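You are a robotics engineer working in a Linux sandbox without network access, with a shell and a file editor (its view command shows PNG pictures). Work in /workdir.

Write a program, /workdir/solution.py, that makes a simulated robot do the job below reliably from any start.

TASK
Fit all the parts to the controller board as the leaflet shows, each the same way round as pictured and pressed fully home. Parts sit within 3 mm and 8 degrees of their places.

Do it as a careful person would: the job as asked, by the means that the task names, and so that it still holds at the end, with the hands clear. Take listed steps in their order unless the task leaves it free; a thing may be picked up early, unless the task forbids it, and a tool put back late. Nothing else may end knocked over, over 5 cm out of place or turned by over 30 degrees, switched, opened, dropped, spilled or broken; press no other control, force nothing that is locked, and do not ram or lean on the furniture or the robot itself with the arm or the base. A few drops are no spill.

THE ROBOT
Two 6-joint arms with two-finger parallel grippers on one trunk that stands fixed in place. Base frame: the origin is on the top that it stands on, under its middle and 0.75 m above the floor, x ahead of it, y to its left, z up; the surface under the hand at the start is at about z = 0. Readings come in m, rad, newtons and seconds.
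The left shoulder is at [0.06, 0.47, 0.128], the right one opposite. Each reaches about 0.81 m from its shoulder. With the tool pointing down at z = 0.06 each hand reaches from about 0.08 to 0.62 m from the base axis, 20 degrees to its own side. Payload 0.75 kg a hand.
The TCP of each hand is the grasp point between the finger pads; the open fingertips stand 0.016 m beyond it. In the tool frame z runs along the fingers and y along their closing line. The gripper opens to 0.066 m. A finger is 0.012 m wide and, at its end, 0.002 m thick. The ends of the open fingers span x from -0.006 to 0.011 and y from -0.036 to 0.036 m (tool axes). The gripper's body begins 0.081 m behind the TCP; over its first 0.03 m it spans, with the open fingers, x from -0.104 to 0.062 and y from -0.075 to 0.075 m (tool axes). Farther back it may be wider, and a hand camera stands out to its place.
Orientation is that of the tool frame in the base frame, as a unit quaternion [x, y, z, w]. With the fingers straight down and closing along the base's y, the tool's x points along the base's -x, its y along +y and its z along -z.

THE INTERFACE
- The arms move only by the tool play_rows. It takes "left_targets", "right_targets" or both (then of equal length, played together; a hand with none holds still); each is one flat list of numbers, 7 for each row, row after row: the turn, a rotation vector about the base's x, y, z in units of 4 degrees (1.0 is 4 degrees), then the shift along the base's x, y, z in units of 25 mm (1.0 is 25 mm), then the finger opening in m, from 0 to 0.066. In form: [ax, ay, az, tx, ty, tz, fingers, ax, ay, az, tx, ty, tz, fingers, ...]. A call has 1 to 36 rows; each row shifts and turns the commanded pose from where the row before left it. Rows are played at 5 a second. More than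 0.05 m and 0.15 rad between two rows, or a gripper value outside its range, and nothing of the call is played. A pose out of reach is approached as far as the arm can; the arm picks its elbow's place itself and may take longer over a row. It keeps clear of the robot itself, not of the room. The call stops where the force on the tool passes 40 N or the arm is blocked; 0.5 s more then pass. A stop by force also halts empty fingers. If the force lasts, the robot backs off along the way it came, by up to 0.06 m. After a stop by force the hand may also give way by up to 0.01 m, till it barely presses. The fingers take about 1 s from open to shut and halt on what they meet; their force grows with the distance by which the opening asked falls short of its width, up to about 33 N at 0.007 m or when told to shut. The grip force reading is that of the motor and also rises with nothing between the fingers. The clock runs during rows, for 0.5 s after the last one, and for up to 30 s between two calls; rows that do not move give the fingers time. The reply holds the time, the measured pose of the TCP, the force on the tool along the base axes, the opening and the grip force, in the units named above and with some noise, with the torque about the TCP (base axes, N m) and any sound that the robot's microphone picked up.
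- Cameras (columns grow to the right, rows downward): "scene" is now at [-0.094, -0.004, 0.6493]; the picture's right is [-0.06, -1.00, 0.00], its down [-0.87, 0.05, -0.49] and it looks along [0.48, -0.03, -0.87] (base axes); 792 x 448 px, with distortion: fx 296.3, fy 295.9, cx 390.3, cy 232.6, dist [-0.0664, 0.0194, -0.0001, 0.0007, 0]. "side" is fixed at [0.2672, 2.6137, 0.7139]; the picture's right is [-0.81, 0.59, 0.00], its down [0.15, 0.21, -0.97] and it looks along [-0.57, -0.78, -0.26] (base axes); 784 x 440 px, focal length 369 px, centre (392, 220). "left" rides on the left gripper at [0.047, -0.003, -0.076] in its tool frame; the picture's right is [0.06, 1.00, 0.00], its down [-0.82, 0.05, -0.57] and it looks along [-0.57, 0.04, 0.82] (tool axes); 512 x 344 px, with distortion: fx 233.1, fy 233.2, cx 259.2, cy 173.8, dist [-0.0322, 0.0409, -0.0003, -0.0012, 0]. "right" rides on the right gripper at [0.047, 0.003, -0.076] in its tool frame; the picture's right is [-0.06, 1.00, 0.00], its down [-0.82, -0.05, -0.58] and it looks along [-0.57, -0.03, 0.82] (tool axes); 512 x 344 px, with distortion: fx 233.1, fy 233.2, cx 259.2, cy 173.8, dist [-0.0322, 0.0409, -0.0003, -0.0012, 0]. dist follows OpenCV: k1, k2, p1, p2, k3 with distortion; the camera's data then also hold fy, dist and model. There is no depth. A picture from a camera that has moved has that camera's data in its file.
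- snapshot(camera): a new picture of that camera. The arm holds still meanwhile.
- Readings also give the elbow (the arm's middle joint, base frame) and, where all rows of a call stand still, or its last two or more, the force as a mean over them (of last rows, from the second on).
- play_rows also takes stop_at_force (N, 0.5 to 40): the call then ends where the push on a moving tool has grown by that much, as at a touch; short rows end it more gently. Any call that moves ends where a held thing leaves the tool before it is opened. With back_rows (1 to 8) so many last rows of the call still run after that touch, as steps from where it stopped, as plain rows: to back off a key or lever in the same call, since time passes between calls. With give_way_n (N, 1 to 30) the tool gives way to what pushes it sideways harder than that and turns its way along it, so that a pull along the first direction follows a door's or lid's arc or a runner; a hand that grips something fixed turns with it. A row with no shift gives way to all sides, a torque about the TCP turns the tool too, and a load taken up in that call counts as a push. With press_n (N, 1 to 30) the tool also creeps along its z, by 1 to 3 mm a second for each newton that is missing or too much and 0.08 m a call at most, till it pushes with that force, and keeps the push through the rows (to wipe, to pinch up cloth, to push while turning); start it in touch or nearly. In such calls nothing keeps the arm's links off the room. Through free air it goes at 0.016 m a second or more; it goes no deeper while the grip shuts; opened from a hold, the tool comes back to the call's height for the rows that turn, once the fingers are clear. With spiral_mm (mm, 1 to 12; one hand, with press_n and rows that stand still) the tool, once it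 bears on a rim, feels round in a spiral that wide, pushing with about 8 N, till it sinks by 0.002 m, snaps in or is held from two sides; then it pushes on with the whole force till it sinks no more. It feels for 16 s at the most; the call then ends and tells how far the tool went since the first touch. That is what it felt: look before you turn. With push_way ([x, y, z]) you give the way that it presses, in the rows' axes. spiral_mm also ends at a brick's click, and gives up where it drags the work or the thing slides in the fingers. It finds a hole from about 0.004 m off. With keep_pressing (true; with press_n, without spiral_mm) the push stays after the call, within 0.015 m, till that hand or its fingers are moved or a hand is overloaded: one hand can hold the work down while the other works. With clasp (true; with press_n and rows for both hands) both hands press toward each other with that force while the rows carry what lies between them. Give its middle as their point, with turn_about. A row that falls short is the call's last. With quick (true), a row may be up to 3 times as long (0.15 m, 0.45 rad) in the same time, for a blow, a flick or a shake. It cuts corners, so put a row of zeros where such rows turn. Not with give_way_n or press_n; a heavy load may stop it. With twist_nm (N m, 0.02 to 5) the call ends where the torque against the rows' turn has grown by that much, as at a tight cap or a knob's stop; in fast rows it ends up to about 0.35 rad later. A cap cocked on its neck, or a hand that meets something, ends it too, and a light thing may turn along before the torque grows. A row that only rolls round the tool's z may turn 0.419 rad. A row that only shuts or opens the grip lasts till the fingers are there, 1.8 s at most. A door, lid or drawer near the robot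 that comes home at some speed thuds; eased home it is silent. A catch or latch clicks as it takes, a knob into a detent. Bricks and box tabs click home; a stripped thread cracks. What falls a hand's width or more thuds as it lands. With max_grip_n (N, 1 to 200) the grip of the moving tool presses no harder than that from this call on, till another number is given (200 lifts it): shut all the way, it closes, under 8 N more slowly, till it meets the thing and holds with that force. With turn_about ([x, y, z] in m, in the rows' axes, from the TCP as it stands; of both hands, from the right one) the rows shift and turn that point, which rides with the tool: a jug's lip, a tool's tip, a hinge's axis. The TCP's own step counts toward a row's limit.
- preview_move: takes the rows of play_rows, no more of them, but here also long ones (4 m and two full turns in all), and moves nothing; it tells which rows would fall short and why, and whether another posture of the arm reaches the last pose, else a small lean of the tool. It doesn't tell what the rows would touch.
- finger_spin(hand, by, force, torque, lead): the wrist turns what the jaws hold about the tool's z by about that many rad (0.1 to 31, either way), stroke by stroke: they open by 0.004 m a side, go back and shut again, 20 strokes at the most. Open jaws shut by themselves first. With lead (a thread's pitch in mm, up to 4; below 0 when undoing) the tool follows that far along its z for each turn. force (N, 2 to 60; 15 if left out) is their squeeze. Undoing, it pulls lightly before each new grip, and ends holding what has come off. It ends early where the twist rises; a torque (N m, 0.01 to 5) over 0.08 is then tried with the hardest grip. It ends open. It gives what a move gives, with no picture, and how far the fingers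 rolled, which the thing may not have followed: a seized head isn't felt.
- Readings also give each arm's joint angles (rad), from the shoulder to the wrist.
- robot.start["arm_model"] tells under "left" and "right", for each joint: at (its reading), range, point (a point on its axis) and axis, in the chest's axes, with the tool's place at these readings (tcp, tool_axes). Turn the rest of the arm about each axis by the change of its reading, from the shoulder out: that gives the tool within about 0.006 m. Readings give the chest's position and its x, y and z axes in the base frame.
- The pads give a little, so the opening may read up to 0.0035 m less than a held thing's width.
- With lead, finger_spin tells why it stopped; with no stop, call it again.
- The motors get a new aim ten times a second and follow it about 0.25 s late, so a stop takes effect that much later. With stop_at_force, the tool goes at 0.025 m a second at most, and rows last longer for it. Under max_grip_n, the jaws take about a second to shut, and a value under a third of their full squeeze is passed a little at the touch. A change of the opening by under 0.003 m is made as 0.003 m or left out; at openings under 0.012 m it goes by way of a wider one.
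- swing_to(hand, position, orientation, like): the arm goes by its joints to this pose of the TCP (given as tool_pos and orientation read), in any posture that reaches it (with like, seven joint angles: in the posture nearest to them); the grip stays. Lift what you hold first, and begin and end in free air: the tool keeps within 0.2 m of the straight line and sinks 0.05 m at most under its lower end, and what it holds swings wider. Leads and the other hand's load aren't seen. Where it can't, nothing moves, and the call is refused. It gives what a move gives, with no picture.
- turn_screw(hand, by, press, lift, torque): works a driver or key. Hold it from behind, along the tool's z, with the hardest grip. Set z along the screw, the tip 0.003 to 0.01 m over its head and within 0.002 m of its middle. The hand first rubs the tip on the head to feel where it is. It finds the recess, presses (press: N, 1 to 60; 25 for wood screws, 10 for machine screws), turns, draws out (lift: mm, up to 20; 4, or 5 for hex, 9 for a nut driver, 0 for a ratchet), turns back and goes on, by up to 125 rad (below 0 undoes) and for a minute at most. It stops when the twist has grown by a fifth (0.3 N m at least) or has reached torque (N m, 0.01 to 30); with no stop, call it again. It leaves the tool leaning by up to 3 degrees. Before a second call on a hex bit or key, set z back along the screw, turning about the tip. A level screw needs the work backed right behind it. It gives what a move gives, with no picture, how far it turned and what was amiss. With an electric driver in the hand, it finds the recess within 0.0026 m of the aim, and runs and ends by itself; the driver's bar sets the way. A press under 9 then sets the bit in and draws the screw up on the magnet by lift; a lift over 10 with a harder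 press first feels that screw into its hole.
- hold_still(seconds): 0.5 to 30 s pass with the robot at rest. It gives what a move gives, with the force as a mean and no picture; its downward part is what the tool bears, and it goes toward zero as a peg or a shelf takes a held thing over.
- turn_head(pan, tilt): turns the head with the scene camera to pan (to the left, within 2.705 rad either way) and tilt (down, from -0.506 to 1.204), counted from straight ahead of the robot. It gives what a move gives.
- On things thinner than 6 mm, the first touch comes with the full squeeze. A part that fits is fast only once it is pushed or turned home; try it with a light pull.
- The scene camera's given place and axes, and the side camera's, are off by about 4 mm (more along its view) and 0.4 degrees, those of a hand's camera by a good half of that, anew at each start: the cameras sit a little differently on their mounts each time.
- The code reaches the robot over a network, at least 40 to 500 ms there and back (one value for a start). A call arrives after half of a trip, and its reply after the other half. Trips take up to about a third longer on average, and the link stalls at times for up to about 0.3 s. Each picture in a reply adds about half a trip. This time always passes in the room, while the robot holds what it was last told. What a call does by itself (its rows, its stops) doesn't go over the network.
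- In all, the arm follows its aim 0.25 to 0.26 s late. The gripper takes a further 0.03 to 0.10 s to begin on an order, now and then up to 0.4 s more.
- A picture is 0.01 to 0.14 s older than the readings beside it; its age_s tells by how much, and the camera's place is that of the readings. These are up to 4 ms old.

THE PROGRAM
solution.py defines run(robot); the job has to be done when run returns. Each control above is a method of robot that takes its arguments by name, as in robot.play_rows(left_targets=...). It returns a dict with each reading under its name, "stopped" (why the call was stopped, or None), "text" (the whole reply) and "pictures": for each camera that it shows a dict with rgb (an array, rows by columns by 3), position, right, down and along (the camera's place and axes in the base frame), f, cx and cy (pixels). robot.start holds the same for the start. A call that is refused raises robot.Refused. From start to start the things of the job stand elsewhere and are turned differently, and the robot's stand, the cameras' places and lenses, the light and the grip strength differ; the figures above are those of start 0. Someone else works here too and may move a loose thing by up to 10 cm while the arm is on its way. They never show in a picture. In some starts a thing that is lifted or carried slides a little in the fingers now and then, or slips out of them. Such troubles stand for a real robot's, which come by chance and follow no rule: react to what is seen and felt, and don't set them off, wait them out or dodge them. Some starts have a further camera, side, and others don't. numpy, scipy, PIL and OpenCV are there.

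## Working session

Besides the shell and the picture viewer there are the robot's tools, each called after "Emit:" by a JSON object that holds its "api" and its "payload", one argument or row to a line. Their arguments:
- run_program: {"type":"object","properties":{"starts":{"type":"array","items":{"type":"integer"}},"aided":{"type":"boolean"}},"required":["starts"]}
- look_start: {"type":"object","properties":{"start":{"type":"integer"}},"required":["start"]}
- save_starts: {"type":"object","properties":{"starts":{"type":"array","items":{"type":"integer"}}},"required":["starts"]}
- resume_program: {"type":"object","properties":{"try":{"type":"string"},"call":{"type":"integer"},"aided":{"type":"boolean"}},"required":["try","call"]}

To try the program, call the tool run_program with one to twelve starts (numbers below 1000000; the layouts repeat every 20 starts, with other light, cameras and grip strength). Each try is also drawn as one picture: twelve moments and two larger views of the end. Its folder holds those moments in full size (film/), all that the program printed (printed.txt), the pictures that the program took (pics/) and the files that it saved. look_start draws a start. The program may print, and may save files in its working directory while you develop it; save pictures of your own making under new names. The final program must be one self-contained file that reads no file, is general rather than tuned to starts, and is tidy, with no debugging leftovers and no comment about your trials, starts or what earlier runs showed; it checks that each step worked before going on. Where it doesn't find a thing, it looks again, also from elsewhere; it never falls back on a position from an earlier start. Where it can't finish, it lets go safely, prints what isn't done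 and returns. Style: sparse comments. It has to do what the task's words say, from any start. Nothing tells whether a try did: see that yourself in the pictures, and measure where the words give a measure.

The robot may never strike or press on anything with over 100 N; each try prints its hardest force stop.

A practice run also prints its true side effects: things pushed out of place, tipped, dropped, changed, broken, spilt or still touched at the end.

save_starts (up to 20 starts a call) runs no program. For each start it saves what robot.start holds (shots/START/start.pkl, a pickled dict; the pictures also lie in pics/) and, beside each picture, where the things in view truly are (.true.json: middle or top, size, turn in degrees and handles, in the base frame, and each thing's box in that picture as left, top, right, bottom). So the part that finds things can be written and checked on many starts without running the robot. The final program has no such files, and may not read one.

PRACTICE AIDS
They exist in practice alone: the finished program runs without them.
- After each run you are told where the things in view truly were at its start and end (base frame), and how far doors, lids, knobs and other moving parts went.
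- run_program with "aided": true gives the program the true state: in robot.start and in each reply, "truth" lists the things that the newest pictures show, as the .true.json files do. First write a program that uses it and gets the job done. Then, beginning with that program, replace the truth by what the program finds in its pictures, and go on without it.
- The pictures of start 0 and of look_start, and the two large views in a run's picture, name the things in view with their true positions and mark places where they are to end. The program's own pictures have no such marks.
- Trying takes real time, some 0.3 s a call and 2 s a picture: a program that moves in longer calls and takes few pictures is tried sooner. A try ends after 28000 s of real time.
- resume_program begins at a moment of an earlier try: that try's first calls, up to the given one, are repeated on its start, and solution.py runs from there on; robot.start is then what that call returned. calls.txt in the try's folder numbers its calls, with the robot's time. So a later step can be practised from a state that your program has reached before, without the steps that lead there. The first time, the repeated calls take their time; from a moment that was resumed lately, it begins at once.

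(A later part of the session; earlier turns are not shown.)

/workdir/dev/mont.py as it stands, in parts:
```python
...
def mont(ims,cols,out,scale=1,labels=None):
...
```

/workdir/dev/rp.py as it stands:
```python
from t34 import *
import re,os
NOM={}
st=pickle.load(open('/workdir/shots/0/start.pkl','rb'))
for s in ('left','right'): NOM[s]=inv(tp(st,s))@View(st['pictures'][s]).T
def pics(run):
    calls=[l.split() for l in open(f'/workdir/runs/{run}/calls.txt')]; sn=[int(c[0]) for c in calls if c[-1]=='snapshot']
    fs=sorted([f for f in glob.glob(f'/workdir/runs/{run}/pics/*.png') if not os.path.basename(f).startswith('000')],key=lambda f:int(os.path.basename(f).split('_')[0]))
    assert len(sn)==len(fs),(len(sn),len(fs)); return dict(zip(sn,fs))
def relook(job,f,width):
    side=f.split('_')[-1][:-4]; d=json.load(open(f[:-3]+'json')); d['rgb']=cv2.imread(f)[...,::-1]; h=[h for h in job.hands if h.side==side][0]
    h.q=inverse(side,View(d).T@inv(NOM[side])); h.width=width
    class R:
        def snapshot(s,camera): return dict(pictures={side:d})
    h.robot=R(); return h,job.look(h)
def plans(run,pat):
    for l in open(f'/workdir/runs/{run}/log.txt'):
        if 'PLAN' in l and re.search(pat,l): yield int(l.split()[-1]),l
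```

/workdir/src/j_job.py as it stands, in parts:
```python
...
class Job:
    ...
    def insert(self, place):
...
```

```bash
cd /workdir/runs && grep -vE "peck|press " 032_start35/log.txt | sed -n '1,75p' | cut -c1-200
```

```text
 107   examine ['processor'] [-267.   -6.   13.] 2 processor q 0.47 share 0.52 face 5 | err [-0.7 -0.2 -0.3] yaw 92/92 tilt 0/0
 135   examine ['relay'] [321.   3.  13.] 2 relay q 0.51 share 0.61 face 3 | err [ 0.6 -0.2  0.4] yaw 122/122 tilt 90/90
 156   examine ['relay'] [132.  12.  13.] 2 relay q 0.62 share 0.75 face 3 | err [1.1 0.5 0.1] yaw -6/-6 tilt 90/90
 196   examine ['driver', 'red fuse'] [-315.   54.   13.] 2 driver q 0.56 share 0.64 face 2 | err [-0.4  0.2 -1.3] yaw -64/-64 tilt 95/95
 239   examine ['driver', 'red fuse'] [-129.   57.   13.] 2 red fuse q 0.69 share 0.81 face 3 | err [-0.1  0.5  0.5] yaw -107/-107 tilt 90/90
 300   examine ['driver'] [-186.  -48.   13.] 2 driver q 0.53 share 0.63 face 5 | err [-1.  -0.2 -0.5] yaw -179/-178 tilt 2/3
 352   examine ['driver'] [-222.   81.   13.] 2 driver q 0.49 share 0.64 face 3 | err [-1.   1.1 -0.5] yaw 54/53 tilt 95/95
 388   examine ['blue fuse'] [-126.  -27.   13.] 2 blue fuse q 0.63 share 0.73 face 3 | err [-0.6 -0.2  0.6] yaw -123/-123 tilt 90/90
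 420   examine ['terminal'] [168.  87.  13.] 2 terminal q 0.65 share 0.83 face 3 | err [1.  0.4 0. ] yaw -93/-93 tilt 90/90
 458   examine ['terminal'] [333. -51.  13.] 2 terminal q 0.60 share 0.89 face 3 | err [ 1.3  0.3 -0.3] yaw 154/155 tilt 90/90
 486   examine ['terminal'] [243.  93.  13.] 2 terminal q 0.53 share 0.82 face 3 | err [ 1.2  1.1 -0.4] yaw 104/104 tilt 90/90
 515   examine ['knob'] [ -12. -123.   13.] 2 knob q 0.79 share 0.59 face 0 | err [-0.1  0.2  0.3] yaw 96/-175 tilt 90/90
 554   examine ['power'] [297.  48.  13.] 2 power q 0.55 share 0.39 face 0 | err [ 0.5 -0.  -0.7] yaw -30/-77 tilt 90/90
 555 PLAN ('processor', -55, 0) [-272.7    6.7   13.7] face 5 cost 0.11 left (0, 1, 0, 10, 0) None call 98
 568   seen 0.46 kit 0.54 moved [ 0.7  0.1 -0.1] | err [-0.1 -0.1 -0.5] yaw 91/92 tilt 0/0
 568   ways 119.05 46.88
 576   gripped 43.00 of 44.00 miss [-0.4  0.3  0.3 -0.3  0.1 -0.3]
 590   in hand 0.50  0.50 [-0.3 -0.3 -0.1  0.2 -0.4 -0.7] | err [-0.1  0.2  1. ] yaw 0/0 tilt 0/1
 602     touch 0.52 was [ 1.8 -1.4  0.5] now [ 1.8 -1.7  0.1] | err [-0.3  0.6  0.5] yaw -0/0 tilt 1/1 board [-0.1 -0.   0. ]
 629       call 117 play_rows  heard: snap
 644   DONE processor True 0.61 [-0.  -3.   0.9 -0.4  0.4  1.5] | err [-0.   0.2  0.5] yaw -0/0 tilt 0/1
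 644 PLAN ('driver', -62, 43.1) [-181.   -47.3   22.5] face 5 cost 0.17 left (0, 1, 0, 10, 0) None call 121
 654   seen 0.66 kit 0.62 moved [ 0.  -0.5  0.3] | err [-1.  -0.6  0.8] yaw -178/-178 tilt 2/4
 654   ways 150.03 97.32
 668   gripped 19.10 of 20.20 miss [ 0.2  0.4  0.1 -0.5  1.6 -0.3]
 679       call 130 play_rows STOP stopped in row 3 (left hand): the force on the tool passed its limit at 40 N (the readings are from after the stop); the commanded pose is now the measured one
 679 TROUBLE stopped in row 3 (left hand): the force on the tool passed its limit at 40 N (the readings call 130
 686   in hand 0.39 SLID 0.56 [ 0.  -3.9 -0.5 -0.1 -0.1 -0.4] | err [-0.6 -1.2  1.1] yaw -177/-177 tilt 5/6
 695   in hand 0.05 SLID 0.08 [ 0.1 23.4 -0.1  0.2  0.1  3.3] | err [-3.2 -1.6  1.9] yaw 150/-170 tilt 23/1
 712       call 136 play_rows STOP stopped in row 7 (left hand): the force on the tool passed its limit at 40 N (the readings are from after the stop); the commanded pose is now the measured one
 717       call 137 play_rows STOP stopped in row 5 (left hand): the force on the tool passed its limit at 50 N (the readings are from after the stop); the commanded pose is now the measured one
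 729   put 0.05 True moved [ 0.   0.   3.7  0.6 -0.8 -0. ] | err [ -4.3  -4.2 -24.5] yaw 154/-170 tilt 0/1
 748   examine ['driver'] [-237.  -145.5   11.5] 2 driver q 0.11 share 0.43 face 5 | err [  6.5   7.3 -24.5] yaw 103/-170 tilt 0/1
 792   examine ['driver'] [-225.5 -134.8   11.5] 3 driver q 0.07 share 0.34 face 5 | err [ -0.6  -3.2 -21.3] yaw 102/-170 tilt 4/1
 823   examine ['driver'] [-232.6 -145.3   14.7] 4 driver q 0.13 share 0.39 face 5 | err [ 11.4  -1.8 -21.5] yaw -77/-170 tilt 18/1
 823 TROUBLE has gone call 147
 854 PLAN ('driver', -62, 43.1) [-228.    81.    13.5] face 3 cost 3.65 left (2, -1, 0, 10, 0) [-240.4 -146.5    7.8] call 149
 870   seen 0.00 kit 0.02 moved [-0.1 -0.2 -0. ] 
 870 TROUBLE isn't where it was call 151
 884 PLAN ('driver', -62, 43.1) [-321.4   55.1    6.7] face 2 cost 2.45 left (0, -1, 90, 10, 0) [-240.4 -146.5    7.8] call 153
 901   seen 0.50 kit 0.02 moved [-0.4 -0.4  0.2] | err [-0.8 -0.2 -1. ] yaw -64/-64 tilt 95/95
 901   ways 101.77 83.71
 918 TROUBLE the fingers can't get at it call 160
 953   examine ['driver'] [-228.    81.    13.5] 2 driver q 0.00 share -0.17 face 1 | err [82.7 36.8 17.6] yaw 149/-64 tilt 121/95
 953 TROUBLE has gone call 166
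 999   examine ['driver'] [-321.8   54.7    7. ] 2 driver q 0.50 share 0.64 face 2 | err [-0.8 -0.2 -0.8] yaw -65/-64 tilt 95/95
1006 PLAN ('driver', -62, 43.1) [-321.8   54.7    7.2] face 2 cost 2.06 left (0, 1, 42, 10, 0) [-240.4 -152.     6. ] call 172
1050   seen 0.63 kit 0.00 moved [0.3 0.1 0.4] | err [-0.5 -0.1 -0.4] yaw -64/-64 tilt 95/95
1050   ways 160.16 112.60
1068   gripped 19.10 of 20.20 miss [-1.   0.8  0.  -1.8 -2.1  0.3]
1099   in hand 0.57  0.57 [ 0.  -0.2  0.1  0.2 -0.  -0.4] | err [-1.6  0.   0.8] yaw -150/-150 tilt 2/2
1106       call 184 play_rows STOP stopped in row 3 (left hand): the force on the tool passed its limit at 52 N (the readings are from after the stop); the commanded pose is now the measured one
1113       call 185 play_rows STOP stopped in row 4 (left hand): the force on the tool passed its limit at 54 N (the readings are from after the stop); the commanded pose is now the measured one
1127   put 0.05 True moved [ 0.  -0.   4.4 -6.4  1.1 -0. ] | err [-12.7 -10.2 -23.5] yaw -145/-169 tilt 0/1
1147   examine ['driver'] [-235.3 -152.5   11.5] 2 driver q 0.12 share 0.33 face 1 | err [  7.4   1.2 -24.3] yaw 1/-169 tilt 118/1
1182   examine ['driver'] [-221.6 -139.9   10.7] 3 driver q 0.12 share 0.32 face 5 | err [  6.    7.4 -21.7] yaw 100/-169 tilt 9/1
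1232   examine ['driver'] [-223.  -133.7   13.3] 4 driver q 0.08 share 0.30 face 5 | err [ 10.2  -3.2 -22.2] yaw 105/-169 tilt 12/1
1232 TROUBLE has gone call 195
1399     route right free 0.25 90 q [ 1.5  0.4  1.3 -0.   1.5 -0.4]
1421     route right free 0.20 90 q [ 0.7 -0.5  2.2 -0.   1.4  0.7]
1562     board search 0.05 0.05 [-0.  -0.   0.6 -0.2  1.1 -0. ]
1563     board search 0.04 0.04 [ -0.    0.   -0.9   4.1 -18.3   0. ]
1605   examine ['driver'] [-195.  -30.   13.] 2 driver q 0.13 share 0.26 face 2 | err [104.8 -11.9  -4.2] yaw 92/61 tilt 97/92
1645   examine ['driver'] [-189.2  -34.    11.8] 3 driver q 0.18 share 0.30 face 2 | err [104.7 -10.8  -4.4] yaw 86/61 tilt 97/92
1698   examine ['driver'] [-189.3  -32.9   11.6] 4 driver q 0.15 share 0.30 face 2 | err [104.6 -10.7  -4.4] yaw 87/61 tilt 96/92
1771   examine ['driver'] [-291.  -21.   13.] 2 driver q 0.50 share 0.61 face 3 | err [-0.7 -0.6 -0.5] yaw 61/61 tilt 92/92
1833   examine ['driver'] [-222. -162.   13.] 2 driver q 0.13 share 0.39 face 5 | err [ -6.6 -10.4 -22.8] yaw -169/-169 tilt 27/1
1863   examine ['driver'] [-235.6 -151.5   12.2] 3 driver q 0.10 share 0.47 face 5 | err [  6.4  -7.7 -23.6] yaw 12/-169 tilt 6/1
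1892   examine ['driver'] [-222.6 -148.8   11.4] 4 driver q 0.12 share 0.45 face 5 | err [ 11.1   0.1 -21.9] yaw -82/-169 tilt 10/1
1928   examine ['driver'] [-222. -144.   13.] 2 driver q 0.07 share 0.36 face 5 | err [  5.   12.  -21.5] yaw 92/-175 tilt 0/126
1969   examine ['driver'] [-210.  -148.1   11.5] 3 driver q 0.17 share 0.39 face 4 | err [ -6.8   9.4 -20.9] yaw -154/-175 tilt 138/126
2002   examine ['driver'] [-221.8 -150.7   12.1] 4 driver q 0.17 share 0.42 face 5 | err [  9.8  -1.2 -20.2] yaw -77/-169 tilt 16/1
2007 PLAN ('driver', -62, 43.1) [-294.7  -22.7   15.5] face 3 cost 1.37 left (0, 1, -48, 10, 0) [ -70.4 -152.     6. ] call 282
2036   seen 0.62 kit 0.04 moved [-0.   0.2  0.3] | err [-0.7 -0.4 -0.3] yaw 61/61 tilt 92/92
2036   ways 137.73 107.28
```

```bash
cd /workdir && export OMP_NUM_THREADS=1 && ls runs/032_start35/dbg | awk -F_ '$1>=120 && $1<=150' | tr '\n' ' '; python3 - <<'E'
import sys; sys.path.insert(0,'dev')
from rp import *
P=pics('032_start35'); ks=[k for k in P if 121<k<146][:6]
mont([cv2.resize(cv2.imread(P[k])[::-1,::-1],None,fx=.85,fy=.85) for k in ks],3,'v/a.png',1,[str(k) for k in ks])
E
for s in 30 38; do grep -A8 -E "PLAN .*driver.* 2[12]\.[0-9]\] face 5" runs/032_start$s/log.txt | cut -c1-170; done
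```

```text
121_done.jpg 123_pick.jpg 132_hand.jpg 134_hand.jpg 140_put.jpg 142_exam.jpg 145_exam.jpg 147_exam.jpg  846 PLAN ('driver', -62, 43.1) [-171.1  -45.1   21.6] face 5 cost 0.18 left (0, 1, 0, 10, 0) None call 137
 855   seen 0.72 kit 0.56 moved [-0.1  0.4  0.4] | err [-1.2  0.4 -0. ] yaw 0/0 tilt 1/0
 857   ways 187.19 69.83
 871   gripped 19.20 of 20.20 miss [ 0.3  0.2  0.1  0.6  0.2 -0.2]
 898   in hand 0.57  0.57 [-0.3 -0.5 -0.1 -0.1  0.   0.5] | err [ 0.5  0.1 -0.4] yaw -0/0 tilt 0/1
 911     peck [ 2.4 -0. ] -> [ 1.3 -0.9 -0.6] F -1
 927     peck [ 2.4 -0. ] -> [ 2.7  0.5 -0.4] F 3
 931     touch 0.61 was [ 2.6  0.1 -0.8] now [ 2.6  0.2 -0. ] | err [0.4 0.8 0.3] yaw 0/0 tilt 1/1 board [-0.1 -0.2  0.1]
 949     peck [0. 0.] -> [ 0.6 -0.2 -0.4] F 8
 700 PLAN ('driver', -62, 43.1) [-170.8    8.7   21.5] face 5 cost 0.01 left (0, 1, 0, 10, 0) None call 127
 708   seen 0.72 kit 0.56 moved [0.1 0.8 0.7] | err [-0.7  0.6  0.2] yaw -0/0 tilt 0/0
 708   ways 182.76 107.07
 720   gripped 19.20 of 20.20 miss [ 0.1 -0.2  0.1 -0.4  0.4 -1.5]
 743   in hand 0.61  0.61 [-0.1  0.1 -0.2  0.1 -0.   0.1] | err [0.3 0.5 0.6] yaw -0/0 tilt 0/0
 752     peck [ 2.4 -0. ] -> [ 2.1 -0.4  1.6] F 1
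 760     peck [ 2.4 -0. ] -> [ 1.8 -1.  -0. ] F 6
 762     touch 0.59 was [ 2.  -0.8  0.2] now [ 1.9 -0.6  0. ] | err [-0.2  0.7  0.4] yaw 0/0 tilt 1/0 board [-0.1 -0.2  0.1]
 779     peck [0. 0.] -> [-0.8  0.2  0. ] F 5
```

View /workdir/v/a.png

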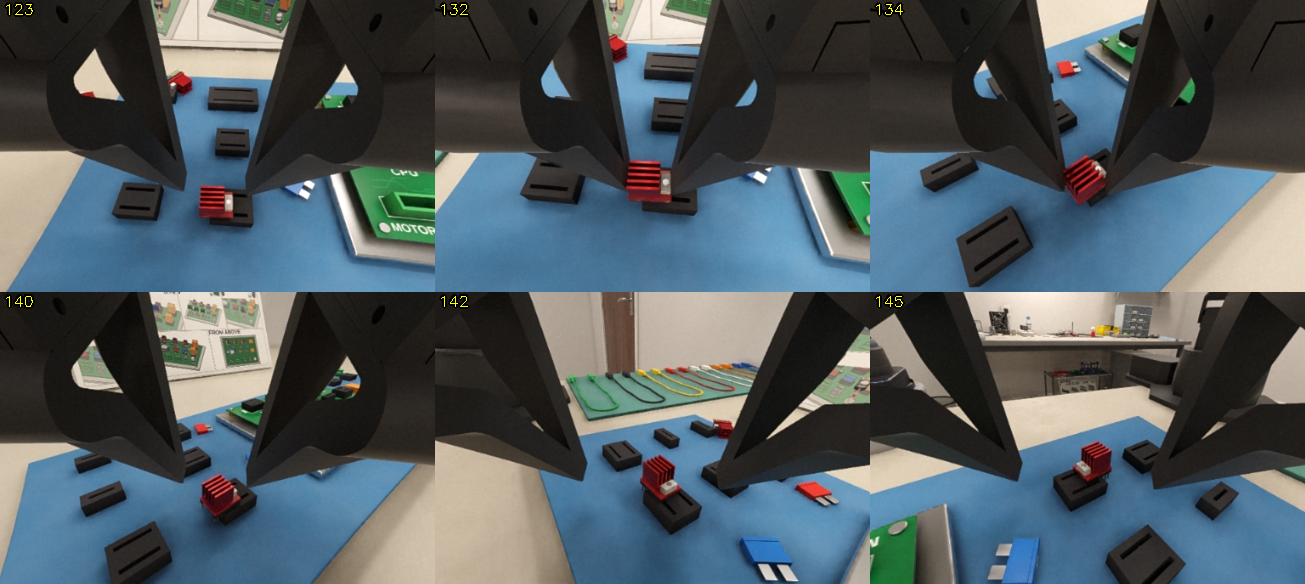

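```bash
cd /workdir/runs && grep -vE "peck|press " 032_start37/log.txt | awk '$1<1400' | grep -E "driver|TROUBLE" | cut -c1-200; echo; awk '$1>=2330 && $1<=2600' 032_start30/log.txt | cut -c1-170; echo;  awk '$1>=3440 && $1<=3535' 032_start30/log.txt | grep -v peck | cut -c1-200
```

```text
 246   examine ['driver', 'red fuse'] [-282.  -21.   13.] 2 driver q 0.52 share 0.58 face 3 | err [-0.7 -0.2 -0.4] yaw 77/77 tilt 95/95
 295   examine ['driver', 'red fuse'] [-315.   30.   13.] 2 driver q 0.52 share 0.57 face 1 | err [-0.6  1.  -0.8] yaw -58/-57 tilt 121/120
 336   examine ['driver', 'red fuse'] [-351.   72.   13.] 2 driver q 0.57 share 0.52 face 4 | err [-0.1  0.6 -0.9] yaw -84/-84 tilt 180/180
 656 PLAN ('driver', -62, 43.1) [-285.7  -22.3   13.6] face 3 cost 2.14 left (0, -1, -48, 10, 0) [ -44.6 -152.     6. ] call 125
 737 PLAN ('driver', -62, 43.1) [ -44.5 -152.    11.5] face 5 cost 0.01 left (0, 1, 0, 10, 0) None call 141
 872   DONE driver True 0.70 [ 0.   0.1  0.  -0.2  0.8  1.4] | err [-0.3  0.5  0.3] yaw -0/0 tilt 0/1
 877 PLAN ('driver', -20, 43.1) [-317.6   35.9    9.2] face 1 cost inf left (0, -1, -20, 10, 0) [-139.6 -152.     6. ] call 163
 877 TROUBLE can't be grasped call 163
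 900 PLAN ('driver', -20, 43.1) [-349.1   75.5   11.1] face 4 cost 2.72 left (0, 1, 138, 10, 0) [-144.4 -149.2    7.8] call 164
1009 PLAN ('driver', -20, 43.1) [-139.1 -152.2    7.2] face 2 cost 1.48 left (0, 1, 42, 10, 0) [-139.6 -152.     6. ] call 178
1125 PLAN ('driver', -20, 43.1) [-140.4 -152.    11.4] face 5 cost 0.05 left (0, 1, 0, 10, 0) None call 195
1272   DONE driver True 0.73 [ 1.   0.6 -0.1 -0.2  0.6  1.2] | err [-0.2  0.4  0.3] yaw -0/0 tilt 0/0
1319   examine ['driver'] [-317.6   35.9    9.2] 2 driver q 0.53 share 0.61 face 1 | err [-0.9  0.7 -0.2] yaw -58/-57 tilt 121/120
1323 PLAN ('driver', 22, 43.1) [-317.9   35.6    9.8] face 1 cost inf left (0, -1, -20, 10, 0) [-139.7 -152.     6. ] call 221
1323 TROUBLE can't be grasped call 221
1384   examine ['driver'] [-317.9   35.6    9.8] 2 driver q 0.53 share 0.61 face 1 | err [-0.9  0.8 -0.2] yaw -57/-57 tilt 121/120
1390 PLAN ('driver', 22, 43.1) [-317.9   35.7    9.8] face 1 cost inf left (0, -1, -20, 10, 0) [-139.7 -152.     6. ] call 228
1390 TROUBLE can't be grasped call 228

2331   put 0.37 True moved [-0.   0.   1.6 -0.1  1.3 -0. ] | err [ 0.3  1.9 -1.6] yaw 1/2 tilt 0/15
2346   examine ['red fuse'] [169.4 -45.5  15.4] 2 red fuse q 0.42 share 0.73 face 5 | err [ 1.5 -0.3  0.2] yaw 4/2 tilt 11/15
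2346 PLAN ('red fuse', -5, 0) [170.5 -46.4  17.2] face 5 cost 0.01 right (1, 1, 0, 10, 0) None call 392
2354   seen 0.55 kit 0.63 moved [-0.6  0.3  0. ] | err [0.8 0.  0.2] yaw 2/2 tilt 12/15
2354   label 0.82 0.66
2361   gripped 3.60 of 4.00 miss [ 0.2 -0.2  0.   1.   0.3  0.7]
2375   in hand 0.49  0.49 [-0.   0.   0.   0.1  0.1 -0. ] | err [-0.5  0.6  0.1] yaw -0/0 tilt 0/3
2383     peck [0.  2.4] -> [0.7 3.4 2. ] F -0
2390     peck [0.  2.4] -> [0.9 2.  0.2] F 7
2392     touch 0.55 was [0.9 2.1 0.3] now [1.  1.8 0. ] | err [ 0.1  0.  -0.1] yaw -0/0 tilt 0/3 board [-0.1  0.1  0.1]
2402     peck [0. 0.] -> [-1.2 -0.8 -0.8] F 5
2406       press 10 [-1.  -0.3 -1.2] [-7.  4. 16.]
2411       press 14 [ 0.4 -0.4 -2.7] [-5.  2. 20.]
2414       press 18 [ 2.9 -0.4 -6.2] [-3.  1. 19.]
2418       press 22 [ 3.4 -0.3 -6.6] [-0. -1. 26.]
2423       press 26 [ 3.4 -0.2 -6.7] [-10.   5.  33.]
2426       call 411 play_rows STOP stopped in row 4 (right hand): the force on the tool passed its limit at 40 N (the readings are from after the stop); the commanded pos
2426       press 30 [ 3.8  0.  -6.2] [ 6. -4. -1.]
2426 TROUBLE doesn't latch call 411
2432   in hand 0.38  0.38 [-0.   0.   0.1  0.2  0.1  0. ] | err [ 2.2  1.2 -2.9] yaw 1/1 tilt 2/22
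2440   in hand 0.47  0.47 [-0.   0.   0.  -0.1  0.  -0.1] | err [ 2.5  0.6 -2.6] yaw -0/0 tilt 1/23
2453   put 0.45 True moved [ 0.   0.  -1.8 -0.  -0.6  0. ] | err [ 2.1 -0.1 -2.5] yaw -2/0 tilt 0/51
2479   examine ['red fuse'] [171.1 -45.6  15.4] 2 red fuse q 0.32 share 0.61 face 5 | err [ 2.6  1.3 -2.1] yaw 0/0 tilt 8/51
2479 PLAN ('red fuse', -5, 0) [171.6 -44.8  15.9] face 5 cost 0.01 right (1, 1, 0, 10, 0) None call 423
2497   seen 0.32 kit 0.62 moved [-0.   0.1 -0. ] | err [ 2.6  1.4 -2.1] yaw 1/0 tilt 8/51
2497   label 0.36 0.41
2503   gripped 3.60 of 4.00 miss [ 0.2 -0.1 -0.  -0.5  0.1 -1.2]
2518   in hand 0.15 SLID 0.40 [ 0.3 18.  -0.1 -2.4 -0.1 -1.5] | err [ 4.1  0.7 -1.6] yaw -0/-1 tilt 18/53
2518 TROUBLE has shifted in the fingers call 433
2523   in hand 0.36 SLID 0.48 [ 0.2 -1.5  0.   0.9 -0.  -3.2] | err [3.9 1.  2.4] yaw -0/-1 tilt 16/52
2536   in hand 0.36 SLID 0.47 [0.2 7.1 0.  0.1 0.1 1.5] | err [-2.3  0.3  1.6] yaw -179/-180 tilt 8/37
2561   put 0.28 True moved [-0.  -0.  -0.9  3.4 -1.5  0. ] | err [ 1.  -0.5 -2.5] yaw 179/176 tilt 0/32
2574   examine ['red fuse'] [167.5   8.9  15.4] 2 red fuse q 0.52 share 0.69 face 5 | err [-0.2  0.1 -0.5] yaw 174/176 tilt 30/32
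2574 PLAN ('red fuse', -5, 0) [169.8   8.   17.5] face 5 cost 0.06 right (1, 1, 0, 10, 0) None call 446
2582   seen 0.54 kit 0.55 moved [0.6 0.1 0.1] | err [ 0.3  0.2 -0.5] yaw 175/176 tilt 30/32
2582   label 0.84 0.66
2598   gripped 3.60 of 4.00 miss [-0.  -0.   0.1  0.1  0.1 -1. ]

3444   DONE terminal True 0.59 [-0.5  0.4  0.2  0.2  0.3  0.8] | err [-0.8 -0.2  0.7] yaw -0/0 tilt 0/0
3518     route right free 0.20 90 q [ 1.5  0.4  1.3  0.   1.5 -0.3]
3527     route right free 0.15 90 q [ 0.7 -0.5  2.2  0.   1.4  0.7]
3527 TROUBLE no free way call 701
3531     route right free 0.15 90 q [ 0.7 -0.5  2.2  0.   1.4  0.7]
3531 TROUBLE no free way call 702
3534     route right free 0.15 90 q [ 0.7 -0.5  2.2  0.   1.4  0.7]
3534 TROUBLE no free way call 703
```

```bash
cd /workdir/runs && awk '$1>=3060 && $1<=3200' 032_start38/log.txt | cut -c1-170; echo; awk '$1>=2215 && $1<=2300' 032_start25/log.txt | cut -c1-170; echo;  awk '$1<=800' 032_start39/log.txt | grep -E "processor|TROUB" | cut -c1-200;  awk '$1>=760 && $1<=900' 032_start31/log.txt | cut -c1-170; awk '$1>=2440 && $1<=2560' 032_start31/log.txt | cut -c1-170; awk '$1>=600 && $1<=760' 032_start29/log.txt | cut -c1-170
```

```text
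3062     peck [-0.3  0.5] -> [0.4 0.  1.5] F 15
3072     peck [-0.5 -0.1] -> [-2.   0.2  1.6] F 16
3081     peck [-0.5 -0.1] -> [-0.9  0.2  1.5] F 14
3089     peck [0.  2.4] -> [1.3 2.7 3.6] F 3
3097     peck [0.  2.4] -> [-0.2  3.2  3.2] F 13
3099     touch 0.32 was [-0.5  3.1  3.2] now [-1.8  3.2  0. ] | err [ 0.1 -0.1 -0.9] yaw 0/0 tilt 1/7 board [-0.1 -0.  -0.2]
3108     peck [0. 0.] -> [-0.9 -0.  -1.8] F 9
3112       press 10 [-0.8 -0.1 -2. ] [ 2.  1. 17.]
3116       press 14 [-0.1  0.1 -2.9] [ 0. -1. 21.]
3120       press 18 [ 1.2 -0.1 -4.2] [ 5.  3. 23.]
3125       press 22 [ 1.7  0.1 -4.8] [ 3.  0. 26.]
3130       press 26 [ 3.4  0.1 -6.8] [10.  4. 31.]
3134       call 607 play_rows STOP stopped in row 4 (left hand): the force on the tool passed its limit at 40 N (the readings are from after the stop); the commanded pose
3134       press 30 [ 3.8  0.1 -7. ] [-5. -3. -2.]
3134 TROUBLE doesn't latch call 607
3139   in hand 0.16 SLID 0.51 [  0.1 -13.1  -0.5  -1.   -0.   -5.1] | err [ 2.2 -0.4  2.1] yaw 0/0 tilt 12/23
3147   in hand 0.66  0.66 [ 0.  -0.1 -0.1  0.  -0.  -0.3] | err [-0.9 -3.3  2.4] yaw -90/-90 tilt 1/10
3158       call 616 play_rows STOP stopped in row 1 (left hand): the force on the tool passed its limit at 40 N (the readings are from after the stop); the commanded pose
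3161   put 0.06 True moved [-0.  -0.  -2.7  0.7  0.3 -0. ] | err [17.5  0.3  3.7] yaw -92/-89 tilt 0/90
3170   examine ['terminal'] [-136.2 -149.1   10.7] 2 terminal q 0.55 share 0.82 face 3 | err [ 0.1 -0.3 -0.7] yaw -89/-89 tilt 90/90
3174 PLAN ('terminal', -28, -42.1) [-152.9 -149.4    6.3] face 3 cost 1.63 left (0, -1, -42, 10, 0) [-138.8 -152.     7.5] call 620
3182   seen 0.72 kit 0.46 moved [-1.1 -0.5  0.5] | err [-1.  -0.8 -0.2] yaw -89/-89 tilt 90/90
3186   gripped 20.20 of 21.10 miss [-0.2 -0.3  0.5  0.5 -0.1  0.2]
3198   in hand 0.72  0.72 [ 0.  -0.3  0.1 -0.   0.  -0.3] | err [-1.2 -0.8  0.1] yaw -90/-90 tilt 0/0

2215   DONE relay True 0.50 [ 0.6  0.7 -0.2 -0.1  0.1  0.2] | err [0.1 0.2 0.3] yaw 0/-1 tilt 0/0
2218 PLAN ('red fuse', -5, 0) [-318.9   55.     2.4] face 3 cost 2.27 left (0, 1, -90, 10, 0) [ -71.3 -153.5    2.4] call 368
2230   seen 0.56 kit 0.51 moved [ 0.  -0.8 -0. ] | err [ 0.1 -0.7  0.3] yaw -78/-78 tilt 90/90
2230   label 0.00 0.00
2239   gripped 17.70 of 19.00 miss [-0.2  0.4 -0.7  0.6 -2.3 -0.1]
2252   in hand 0.42  0.42 [-0.   0.   0.  -0.2  0.  -0. ] | err [-0.7  0.   1.3] yaw 120/120 tilt 91/91
2263       call 384 play_rows STOP stopped in row 1 (left hand): the force on the tool passed its limit at 43 N (the readings are from after the stop); the commanded pose
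2265   put 0.64 True moved [ 0.  -0.  -0.2 -0.2  0.4  0.2] | err [ 0.2 -0.5  0.5] yaw 120/120 tilt 90/90
2275 PLAN ('red fuse', -5, 0) [ -68.8 -150.6    2.5] face 3 cost 1.26 right (0, -1, -42, 10, 0) [171.  -45.1  15.8] call 386
2289   seen 0.75 kit 0.67 moved [ 1.1  0.7 -0.4] | err [1.4 0.1 0.2] yaw 120/120 tilt 89/90
2289   label 0.88 0.51
2297   gripped 17.70 of 19.00 miss [ 0.3  0.1 -0.6 -1.8  2.6  1. ]

 126   examine ['processor'] [-303.   69.   13.] 2 processor q 0.02 share -0.48 face 3 | err [ 22.5 -83.3   1.5] yaw 0/-138 tilt 104/0
 157   examine ['processor'] [-324.   51.   13.] 2 processor q 0.02 share -0.45 face 3 | err [ 25.5 -86.    1.5] yaw -31/-138 tilt 104/0
 184   examine ['processor'] [-312.   84.   13.] 2 processor q 0.02 share -0.46 face 3 | err [ 26.3 -60.2   1.4] yaw -29/-138 tilt 102/0
 583 TROUBLE isn't to be found call 103
 761   examine ['knob'] [  39. -102.   13.] 2 knob q 0.75 share 0.56 face 5 | err [ 0.1 -0.2  0.7] yaw -10/-130 tilt 0/0
 791   examine ['power'] [174.  33.  13.] 2 power q 0.56 share 0.70 face 0 | err [ 0.5  0.7 -0.7] yaw 141/19 tilt 90/90
 791 PLAN ('processor', -55, 0) [-136.1  100.    14.3] face 5 cost 0.06 left (0, -1, 0, 10, 0) None call 121
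 809   seen 0.51 kit 0.54 moved [-0.1  0.4  0.6] | err [-0.2  0.5  1. ] yaw 98/98 tilt 1/0
 809   ways 126.92 49.01
 829   gripped 42.80 of 44.00 miss [ 0.4 -0.3 -0.1  2.2  2.4  1.8]
 834 TROUBLE isn't held as it should be call 131
 841   in hand 0.25 SLID 0.43 [-2.8 -0.3  0.8  0.7 -2.7  1.4] | err [-0.1  0.3  1.8] yaw 98/99 tilt 2/4
 864   in hand 0.62  0.62 [ 0.   0.1  0.2 -0.1 -0.1  0.2] | err [-1.2 -0.1 -0.1] yaw -90/-90 tilt 1/2
 896   put 0.48 True moved [-0.1  0.  -0.2 -2.7 -4.6  0.1] | err [-1.1 -0.5 -0.2] yaw -90/-90 tilt 0/0
 899 PLAN ('processor', -55, 0) [-190.1 -156.6    7.8] face 5 cost 0.03 left (0, -1, 0, 10, 0) None call 142
2440       press 18 [ 0.4 -0.2 -4.3] [ 0. -1. 20.]
2445       call 397 play_rows  heard: snap
2445       press 22 [ 0.4 -0.  -7.8] [-9.  6. 22.]
2456   DONE relay True 0.60 [-0.2  1.2 -0.1  0.3  0.1 -0.1] | err [-1.2  0.1  0.3] yaw 0/0 tilt 0/2
2461 PLAN ('red fuse', -5, 0) [-263.7    5.     8.4] face 3 cost 3.50 left (2, 1, 0, 10, 0) [ -95.5 -153.5    2.4] call 401
2473   seen 0.62 kit 0.45 moved [0.3 0.  0.1] | err [-0.4  0.2  0.5] yaw -178/-179 tilt 90/90
2473   label 0.00 0.00
2481   gripped 12.00 of 18.90 miss [ 0.2  0.  -0.3  1.2 -1.4  1.8]
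2481 TROUBLE was missed by the fingers call 407
2500   examine ['red fuse'] [-263.4    5.1    8.5] 2 red fuse q 0.59 share 0.79 face 3 | err [-0.8 -0.   0.3] yaw -179/-179 tilt 90/90
2509 PLAN ('red fuse', -5, 0) [-263.8    0.9    8.3] face 3 cost 3.50 left (2, -1, 0, 10, 0) [ -95.5 -153.5    2.4] call 413
2522   seen 0.60 kit 0.51 moved [-0.5  0.1  0.2] | err [-1.3  0.1  0.5] yaw -178/-179 tilt 90/90
2522   label 0.00 0.00
2544   gripped 18.00 of 18.90 miss [ 0.3 -0.5  0.3  0.8  1.1  1.4]
2555   in hand 0.55  0.55 [ 0.1  0.1 -0.4 -0.6  0.1  0.2] | err [-0.7 -0.5 -0.1] yaw 120/120 tilt 90/85
 604   examine ['knob'] [156. -87.  13.] 2 knob q 0.82 share 0.61 face 5 | err [ 0.8 -0.6  0.3] yaw -1/7 tilt 0/0
 630   examine ['power'] [123.  27.  13.] 2 power q 0.62 share 0.64 face 0 | err [ 0.7  0.1 -0.4] yaw 127/71 tilt 90/90
 630 PLAN ('processor', -55, 0) [-266.4    1.6   15.8] face 5 cost 0.01 left (0, -1, 0, 10, 0) None call 111
 641   seen 0.48 kit 0.66 moved [ 0.3 -0.2  0.1] | err [-1.  -0.5 -0.1] yaw 26/26 tilt 8/8
 641   ways 128.88 67.92
 653   gripped 43.00 of 44.00 miss [ 0.2 -0.1  0.2  0.2 -0.6  0.6]
 668       call 121 play_rows STOP stopped in row 2 (left hand): the held thing left the tool; the commanded pose is now the measured one
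 668 TROUBLE isn't held as it should be call 121
 696   examine ['processor'] [-54.    0.9  55. ] 2 processor q 0.54 share 0.65 face 5 | err [-0.8  0.2  0.1] yaw 0/-1 tilt 8/9
 697 PLAN ('processor', -55, 0) [-51.8   0.1  36.1] face 5 cost 0.24 left (0, 1, 0, 10, 0) None call 127
 715   seen 0.54 kit 0.65 moved [0.2 0.2 0.3] | err [-0.6  0.4  0.5] yaw -1/-1 tilt 9/9
 716   ways 171.62 105.36
 729   gripped 43.00 of 44.00 miss [ 0.  -0.2 -0.3  0.1 -0.4 -0.1]
 748   in hand 0.48  0.48 [-0.2 -0.2 -0.5  0.3 -0.3 -0.6] | err [-0.3  0.4  0.9] yaw 0/0 tilt 0/0
 756     peck [ 2.4 -0. ] -> [3.  0.2 4.3] F 5
```

```bash
cd /workdir && ls && ls dev && wc -l src/*.py && cat dev/mk.sh && cat dev/devhead.py && cat dev/exp_all.py
```

```text
__pycache__
dev
pics
runs
shots
solution.py
src
start0
v
004_start5.pkl
004_start7.pkl
base0.py
board.pkl
data.py
dbg.py
devhead.py
exp_a.py
exp_all.py
exp_b.py
exp_c.py
exp_d.py
exp_e.py
exp_f.py
exp_g.py
exp_ident.py
exp_m.py
exp_n.py
exp_p.py
exp_q.py
exp_r.py
exp_s.py
exp_survey.py
faces.py
finger.pkl
fitboard.py
fitfinger.py
fitparts.py
gt0.pkl
gt1.pkl
gt12.pkl
gt14.pkl
gt15.pkl
gt17.pkl
gt19.pkl
gt2.pkl
gt4.pkl
gt6.pkl
gt8.pkl
gt9.pkl
kin0.py
labels.pkl
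layouts.py
lib.py
mk.sh
mont.py
others.py
part_blue.pkl
part_driver.pkl
part_power.pkl
part_processor.pkl
part_red.pkl
part_relay.pkl
part_terminal.pkl
pk.py
rp.py
sfm.py
sfm1.pkl
sfm2.pkl
sfm3.pkl
t1.py
t10.py
t11.py
t12.py
t13.py
t14.py
t15.py
t16.py
t17.py
t18.py
t19.py
t2.py
t20.py
t21.py
t22.py
t23.py
t24.py
t25.py
t26.py
t27.py
t28.py
t29.py
t3.py
t30.py
t31.py
t32.py
t33.py
t34.py
t35.py
t36.py
t37.py
t38.py
t39.out
t39.py
t4.py
t40.py
t41.py
t42.py
t5.py
t6.py
t7.py
t8.py
t9.py
   72 src/a_geom.py
   72 src/b_shape.py
   97 src/c_model.py
  197 src/d_view.py
   94 src/e_fit.py
  325 src/f_arm.py
  232 src/g_room.py
  259 src/h_find.py
   84 src/i_seat.py
  446 src/j_job.py
 1878 total
#!/bin/sh
cd /workdir; cat src/*.py dev/devhead.py "$@" > solution.py; python3 -m py_compile solution.py

import pickle,time,os
_lf=open("log.txt","w"); _t0=time.time()
np.set_printoptions(precision=1,suppress=True,linewidth=200)
def log(*a): _lf.write('%4.0f '%(time.time()-_t0)+" ".join(('%.2f'%x if isinstance(x,float) else str(x)) for x in a)+"\n"); _lf.flush()
LIMIT=6500; cv2.setNumThreads(1)
S6=np.array([57.3]*3+[1]*3); ROBOT=None
class Spy:
    def __init__(s,r): s.r=r; s.start=r.start; s.Refused=r.Refused; s.n=0; s.all=[]; s.now=[]; s.t=0; s.see(r.start)
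    def see(s,r):
        s.last=r; s.t=r.get('time',s.t)
        if r.get('truth') and r.get('pictures'): s.now=r['truth']; s.all=r['truth']+s.all[:300]
    def __getattr__(s,name):
        def f(**k):
            if time.time()-_t0>LIMIT: raise SystemError('wall limit')
            r=getattr(s.r,name)(**k); s.n+=1; s.see(r)
            if r.get('stopped') or text(r): log('      call',s.n,name,'STOP %s'%r['stopped'] if r.get('stopped') else '',*text(r))
            return r
        return f
def text(r): return [l[:150] for l in r.get('text','').split('\n') if l and not l.startswith(('left_','right_','chest','head','time','truth','stops so far','stopped in','right joints','left joints'))] if 'time' in r else []
def overlay(v,bodies,chosen,s=2,crop=None,gamma=.8):
    im=(255*(cv2.resize(v.rgb,None,fx=s,fy=s,interpolation=cv2.INTER_CUBIC).clip(0,255)/255)**gamma).astype(np.uint8)[...,::-1].copy()
    if chosen:
        E=Edges(v,bodies,chosen,learn=True,most=1500)
        if E.count:
            tg,w=E.match(E.P,2); uv=v.project(E.P); w=w*np.exp(-(tg-np.sum(uv*E.normal,1))**2)
            for i,u in enumerate(uv): cv2.circle(im,tuple(((u+.5)*s*16-8).astype(int)),10,(0,255,255) if w[i]>.15 else (255,0,255),-1,cv2.LINE_AA,4)
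    if crop is not None:
        u=(v.project(np.array(crop[0],float))+.5)*s; im=cv2.getRectSubPix(im,(int(crop[1]*s),)*2,tuple(map(float,np.clip(u,0,[im.shape[1]-1,im.shape[0]-1]))))
    return im[::-1,::-1]
def tag(t): return '%03d_%s'%(ROBOT.n,t)
def show(tag,v,room,part,T,size=120,s=2.5):
    B=room.bodies(); k=room.number(part) if part in room.parts else len(B); B[k:k+1]=[(part.shape,T)]
    os.makedirs('dbg',exist_ok=True); cv2.imwrite(f'dbg/{tag}.jpg',overlay(v,B,[k],s,(apply(T,part.shape.centre),size)))
START=int(os.getcwd().split('start')[-1]) if 'start' in os.getcwd() else 0
LABEL={'processor':'processor module','driver':'driver module','relay':'plug-in relay','red fuse':'blade fuse','blue fuse':'blade fuse','terminal':'terminal plug','power':'power plug','knob':'speed knob'}
def to_kit(c):
    k=[np.array(t['centre'][:2])*1000 for t in ROBOT.start['truth'] if t['name']=='controller kit board'][0]
    return np.array([-(c[1]*1000-k[1]),c[0]*1000-k[0]+.9,c[2]*1000])
def truth_of(name,near):
    c=[t for t in ROBOT.now if t['name']==LABEL.get(name,name)]
    return min(c,key=lambda t:norm(to_kit(t['centre'])[:2]-np.array(near[:2]))) if c else None
def vs_truth(part,T):
    m=apply(T,part.shape.centre); t=truth_of(part.name,m)
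    if t is None: return ''
    return '| err %s yaw %.0f/%d tilt %.0f/%d'%(m-to_kit(t['centre']),heading(T[:3,0]),wrap(t['yaw']+90),np.arccos(T[2,2].clip(-1,1))/DEG,t['tilt'])
def truth_parts(job):
    seen=[]
    for t in ROBOT.all:
        c=to_kit(t['centre']); n={v:k for k,v in LABEL.items()}.get(t['name'])
        if 'leaflet' in t['name']: job.room.leaflet=shift(c[0],c[1])@rot(EZ,t['yaw']+90)@shift(0,-96)@SHEET_LEAN
        if n and not any(norm(c-p.middle)<8 for p in job.room.parts):
            R=rot(EZ,t['yaw']+90)@rot(EX,t['tilt'])
            job.room.parts.append(Part(n,shift(*c)@R@shift(*-SHAPES[n].centre)))
def calibrate(job,sides):
    for h in job.hands:
        if h.side not in sides: h.go(h.angles(job.rig.stand@shift(215,.72*SHOULDER[h.side][1],170)@rot(EY,180)),ease=False)
    for h in job.hands[::-1]:
        if h.side not in sides: continue
        s=1 if h.side=='right' else -1
        if len(sides)==2 and s==1: o=job.hands[0]; o.go(o.angles(job.rig.stand@shift(215,340,170)@rot(EY,180)),ease=False)
        if job.active: job.park(job.active)
        for p,yaw,lean in[((70*s,-30,190),0,-10),((90*s,-20,130),40*s,-10),((80*s,-20,90),-50*s,10),((80*s,-110,100),10*s,35),((220*s,-20,110),0,-10)]:
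            h.go(h.angles(hand_pose(p,yaw,lean)),ease=False); v=job.look(h)
            if not v.located: log('cal failed',h.side,v.fit.quality)
        job.active=h
def checkpoint(job,**extra):
    d=dict(rig=job.rig.__dict__,hands=[{k:v for k,v in h.__dict__.items() if k not in('robot','rig')} for h in job.hands],
           board=job.room.board,leaflet=job.room.leaflet,parts=[{k:v for k,v in p.__dict__.items() if k!='shape'} for p in job.room.parts],
           active=job.active and job.active.side,sweeps=job.sweeps,load=job.load and (job.load.hand.side,job.room.parts.index(job.load.part),job.load.grasp.__dict__,job.load.G),truth=ROBOT.start.get('truth'),start=START,n=ROBOT.n,**extra)
    pickle.dump(d,open('ck_%d.pkl'%ROBOT.n,'wb'))
def restore(path):
    global START
    d=pickle.load(open('/workdir/runs/'+path+'.pkl','rb')); job=Job.__new__(Job); job.rig=Rig(); job.rig.__dict__.update(d['rig']); job.room=Room(job.rig)
    job.room.board,job.room.leaflet=d['board'],d['leaflet']; job.hands=[]; ROBOT.n=d['n']; START=d['start']; ROBOT.start=dict(ROBOT.start,truth=d['truth'])
    for p in d['parts']: q=Part(p['name'],p['T']); q.__dict__.update(p); job.room.parts.append(q)
    for s in d['hands']: h=Hand.__new__(Hand); h.__dict__.update(s); h.robot,h.rig=ROBOT,job.rig; job.hands.append(h)
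    H={h.side:h for h in job.hands}; job.active=H.get(d['active']); job.sweeps=d['sweeps']; job.load=None
    if d['load']:
        L=job.load=Load.__new__(Load); L.hand,L.part,L.grasp,L.G=H[d['load'][0]],job.room.parts[d['load'][1]],Grasp.__new__(Grasp),d['load'][3]; L.grasp.__dict__.update(d['load'][2])
    return job,d
def run(robot):
    import traceback
    global ROBOT
    ROBOT=Spy(robot)
    try: main(ROBOT)
    except Exception: log(traceback.format_exc()[-1500:])
    log('END calls',ROBOT.n,'t',ROBOT.t,'cpu',time.process_time(),'threads',os.environ.get('OMP_NUM_THREADS'),os.cpu_count(),os.uname()[1])
def main(robot):
    job=Job(robot); job.fit_all(); job.finish()
```

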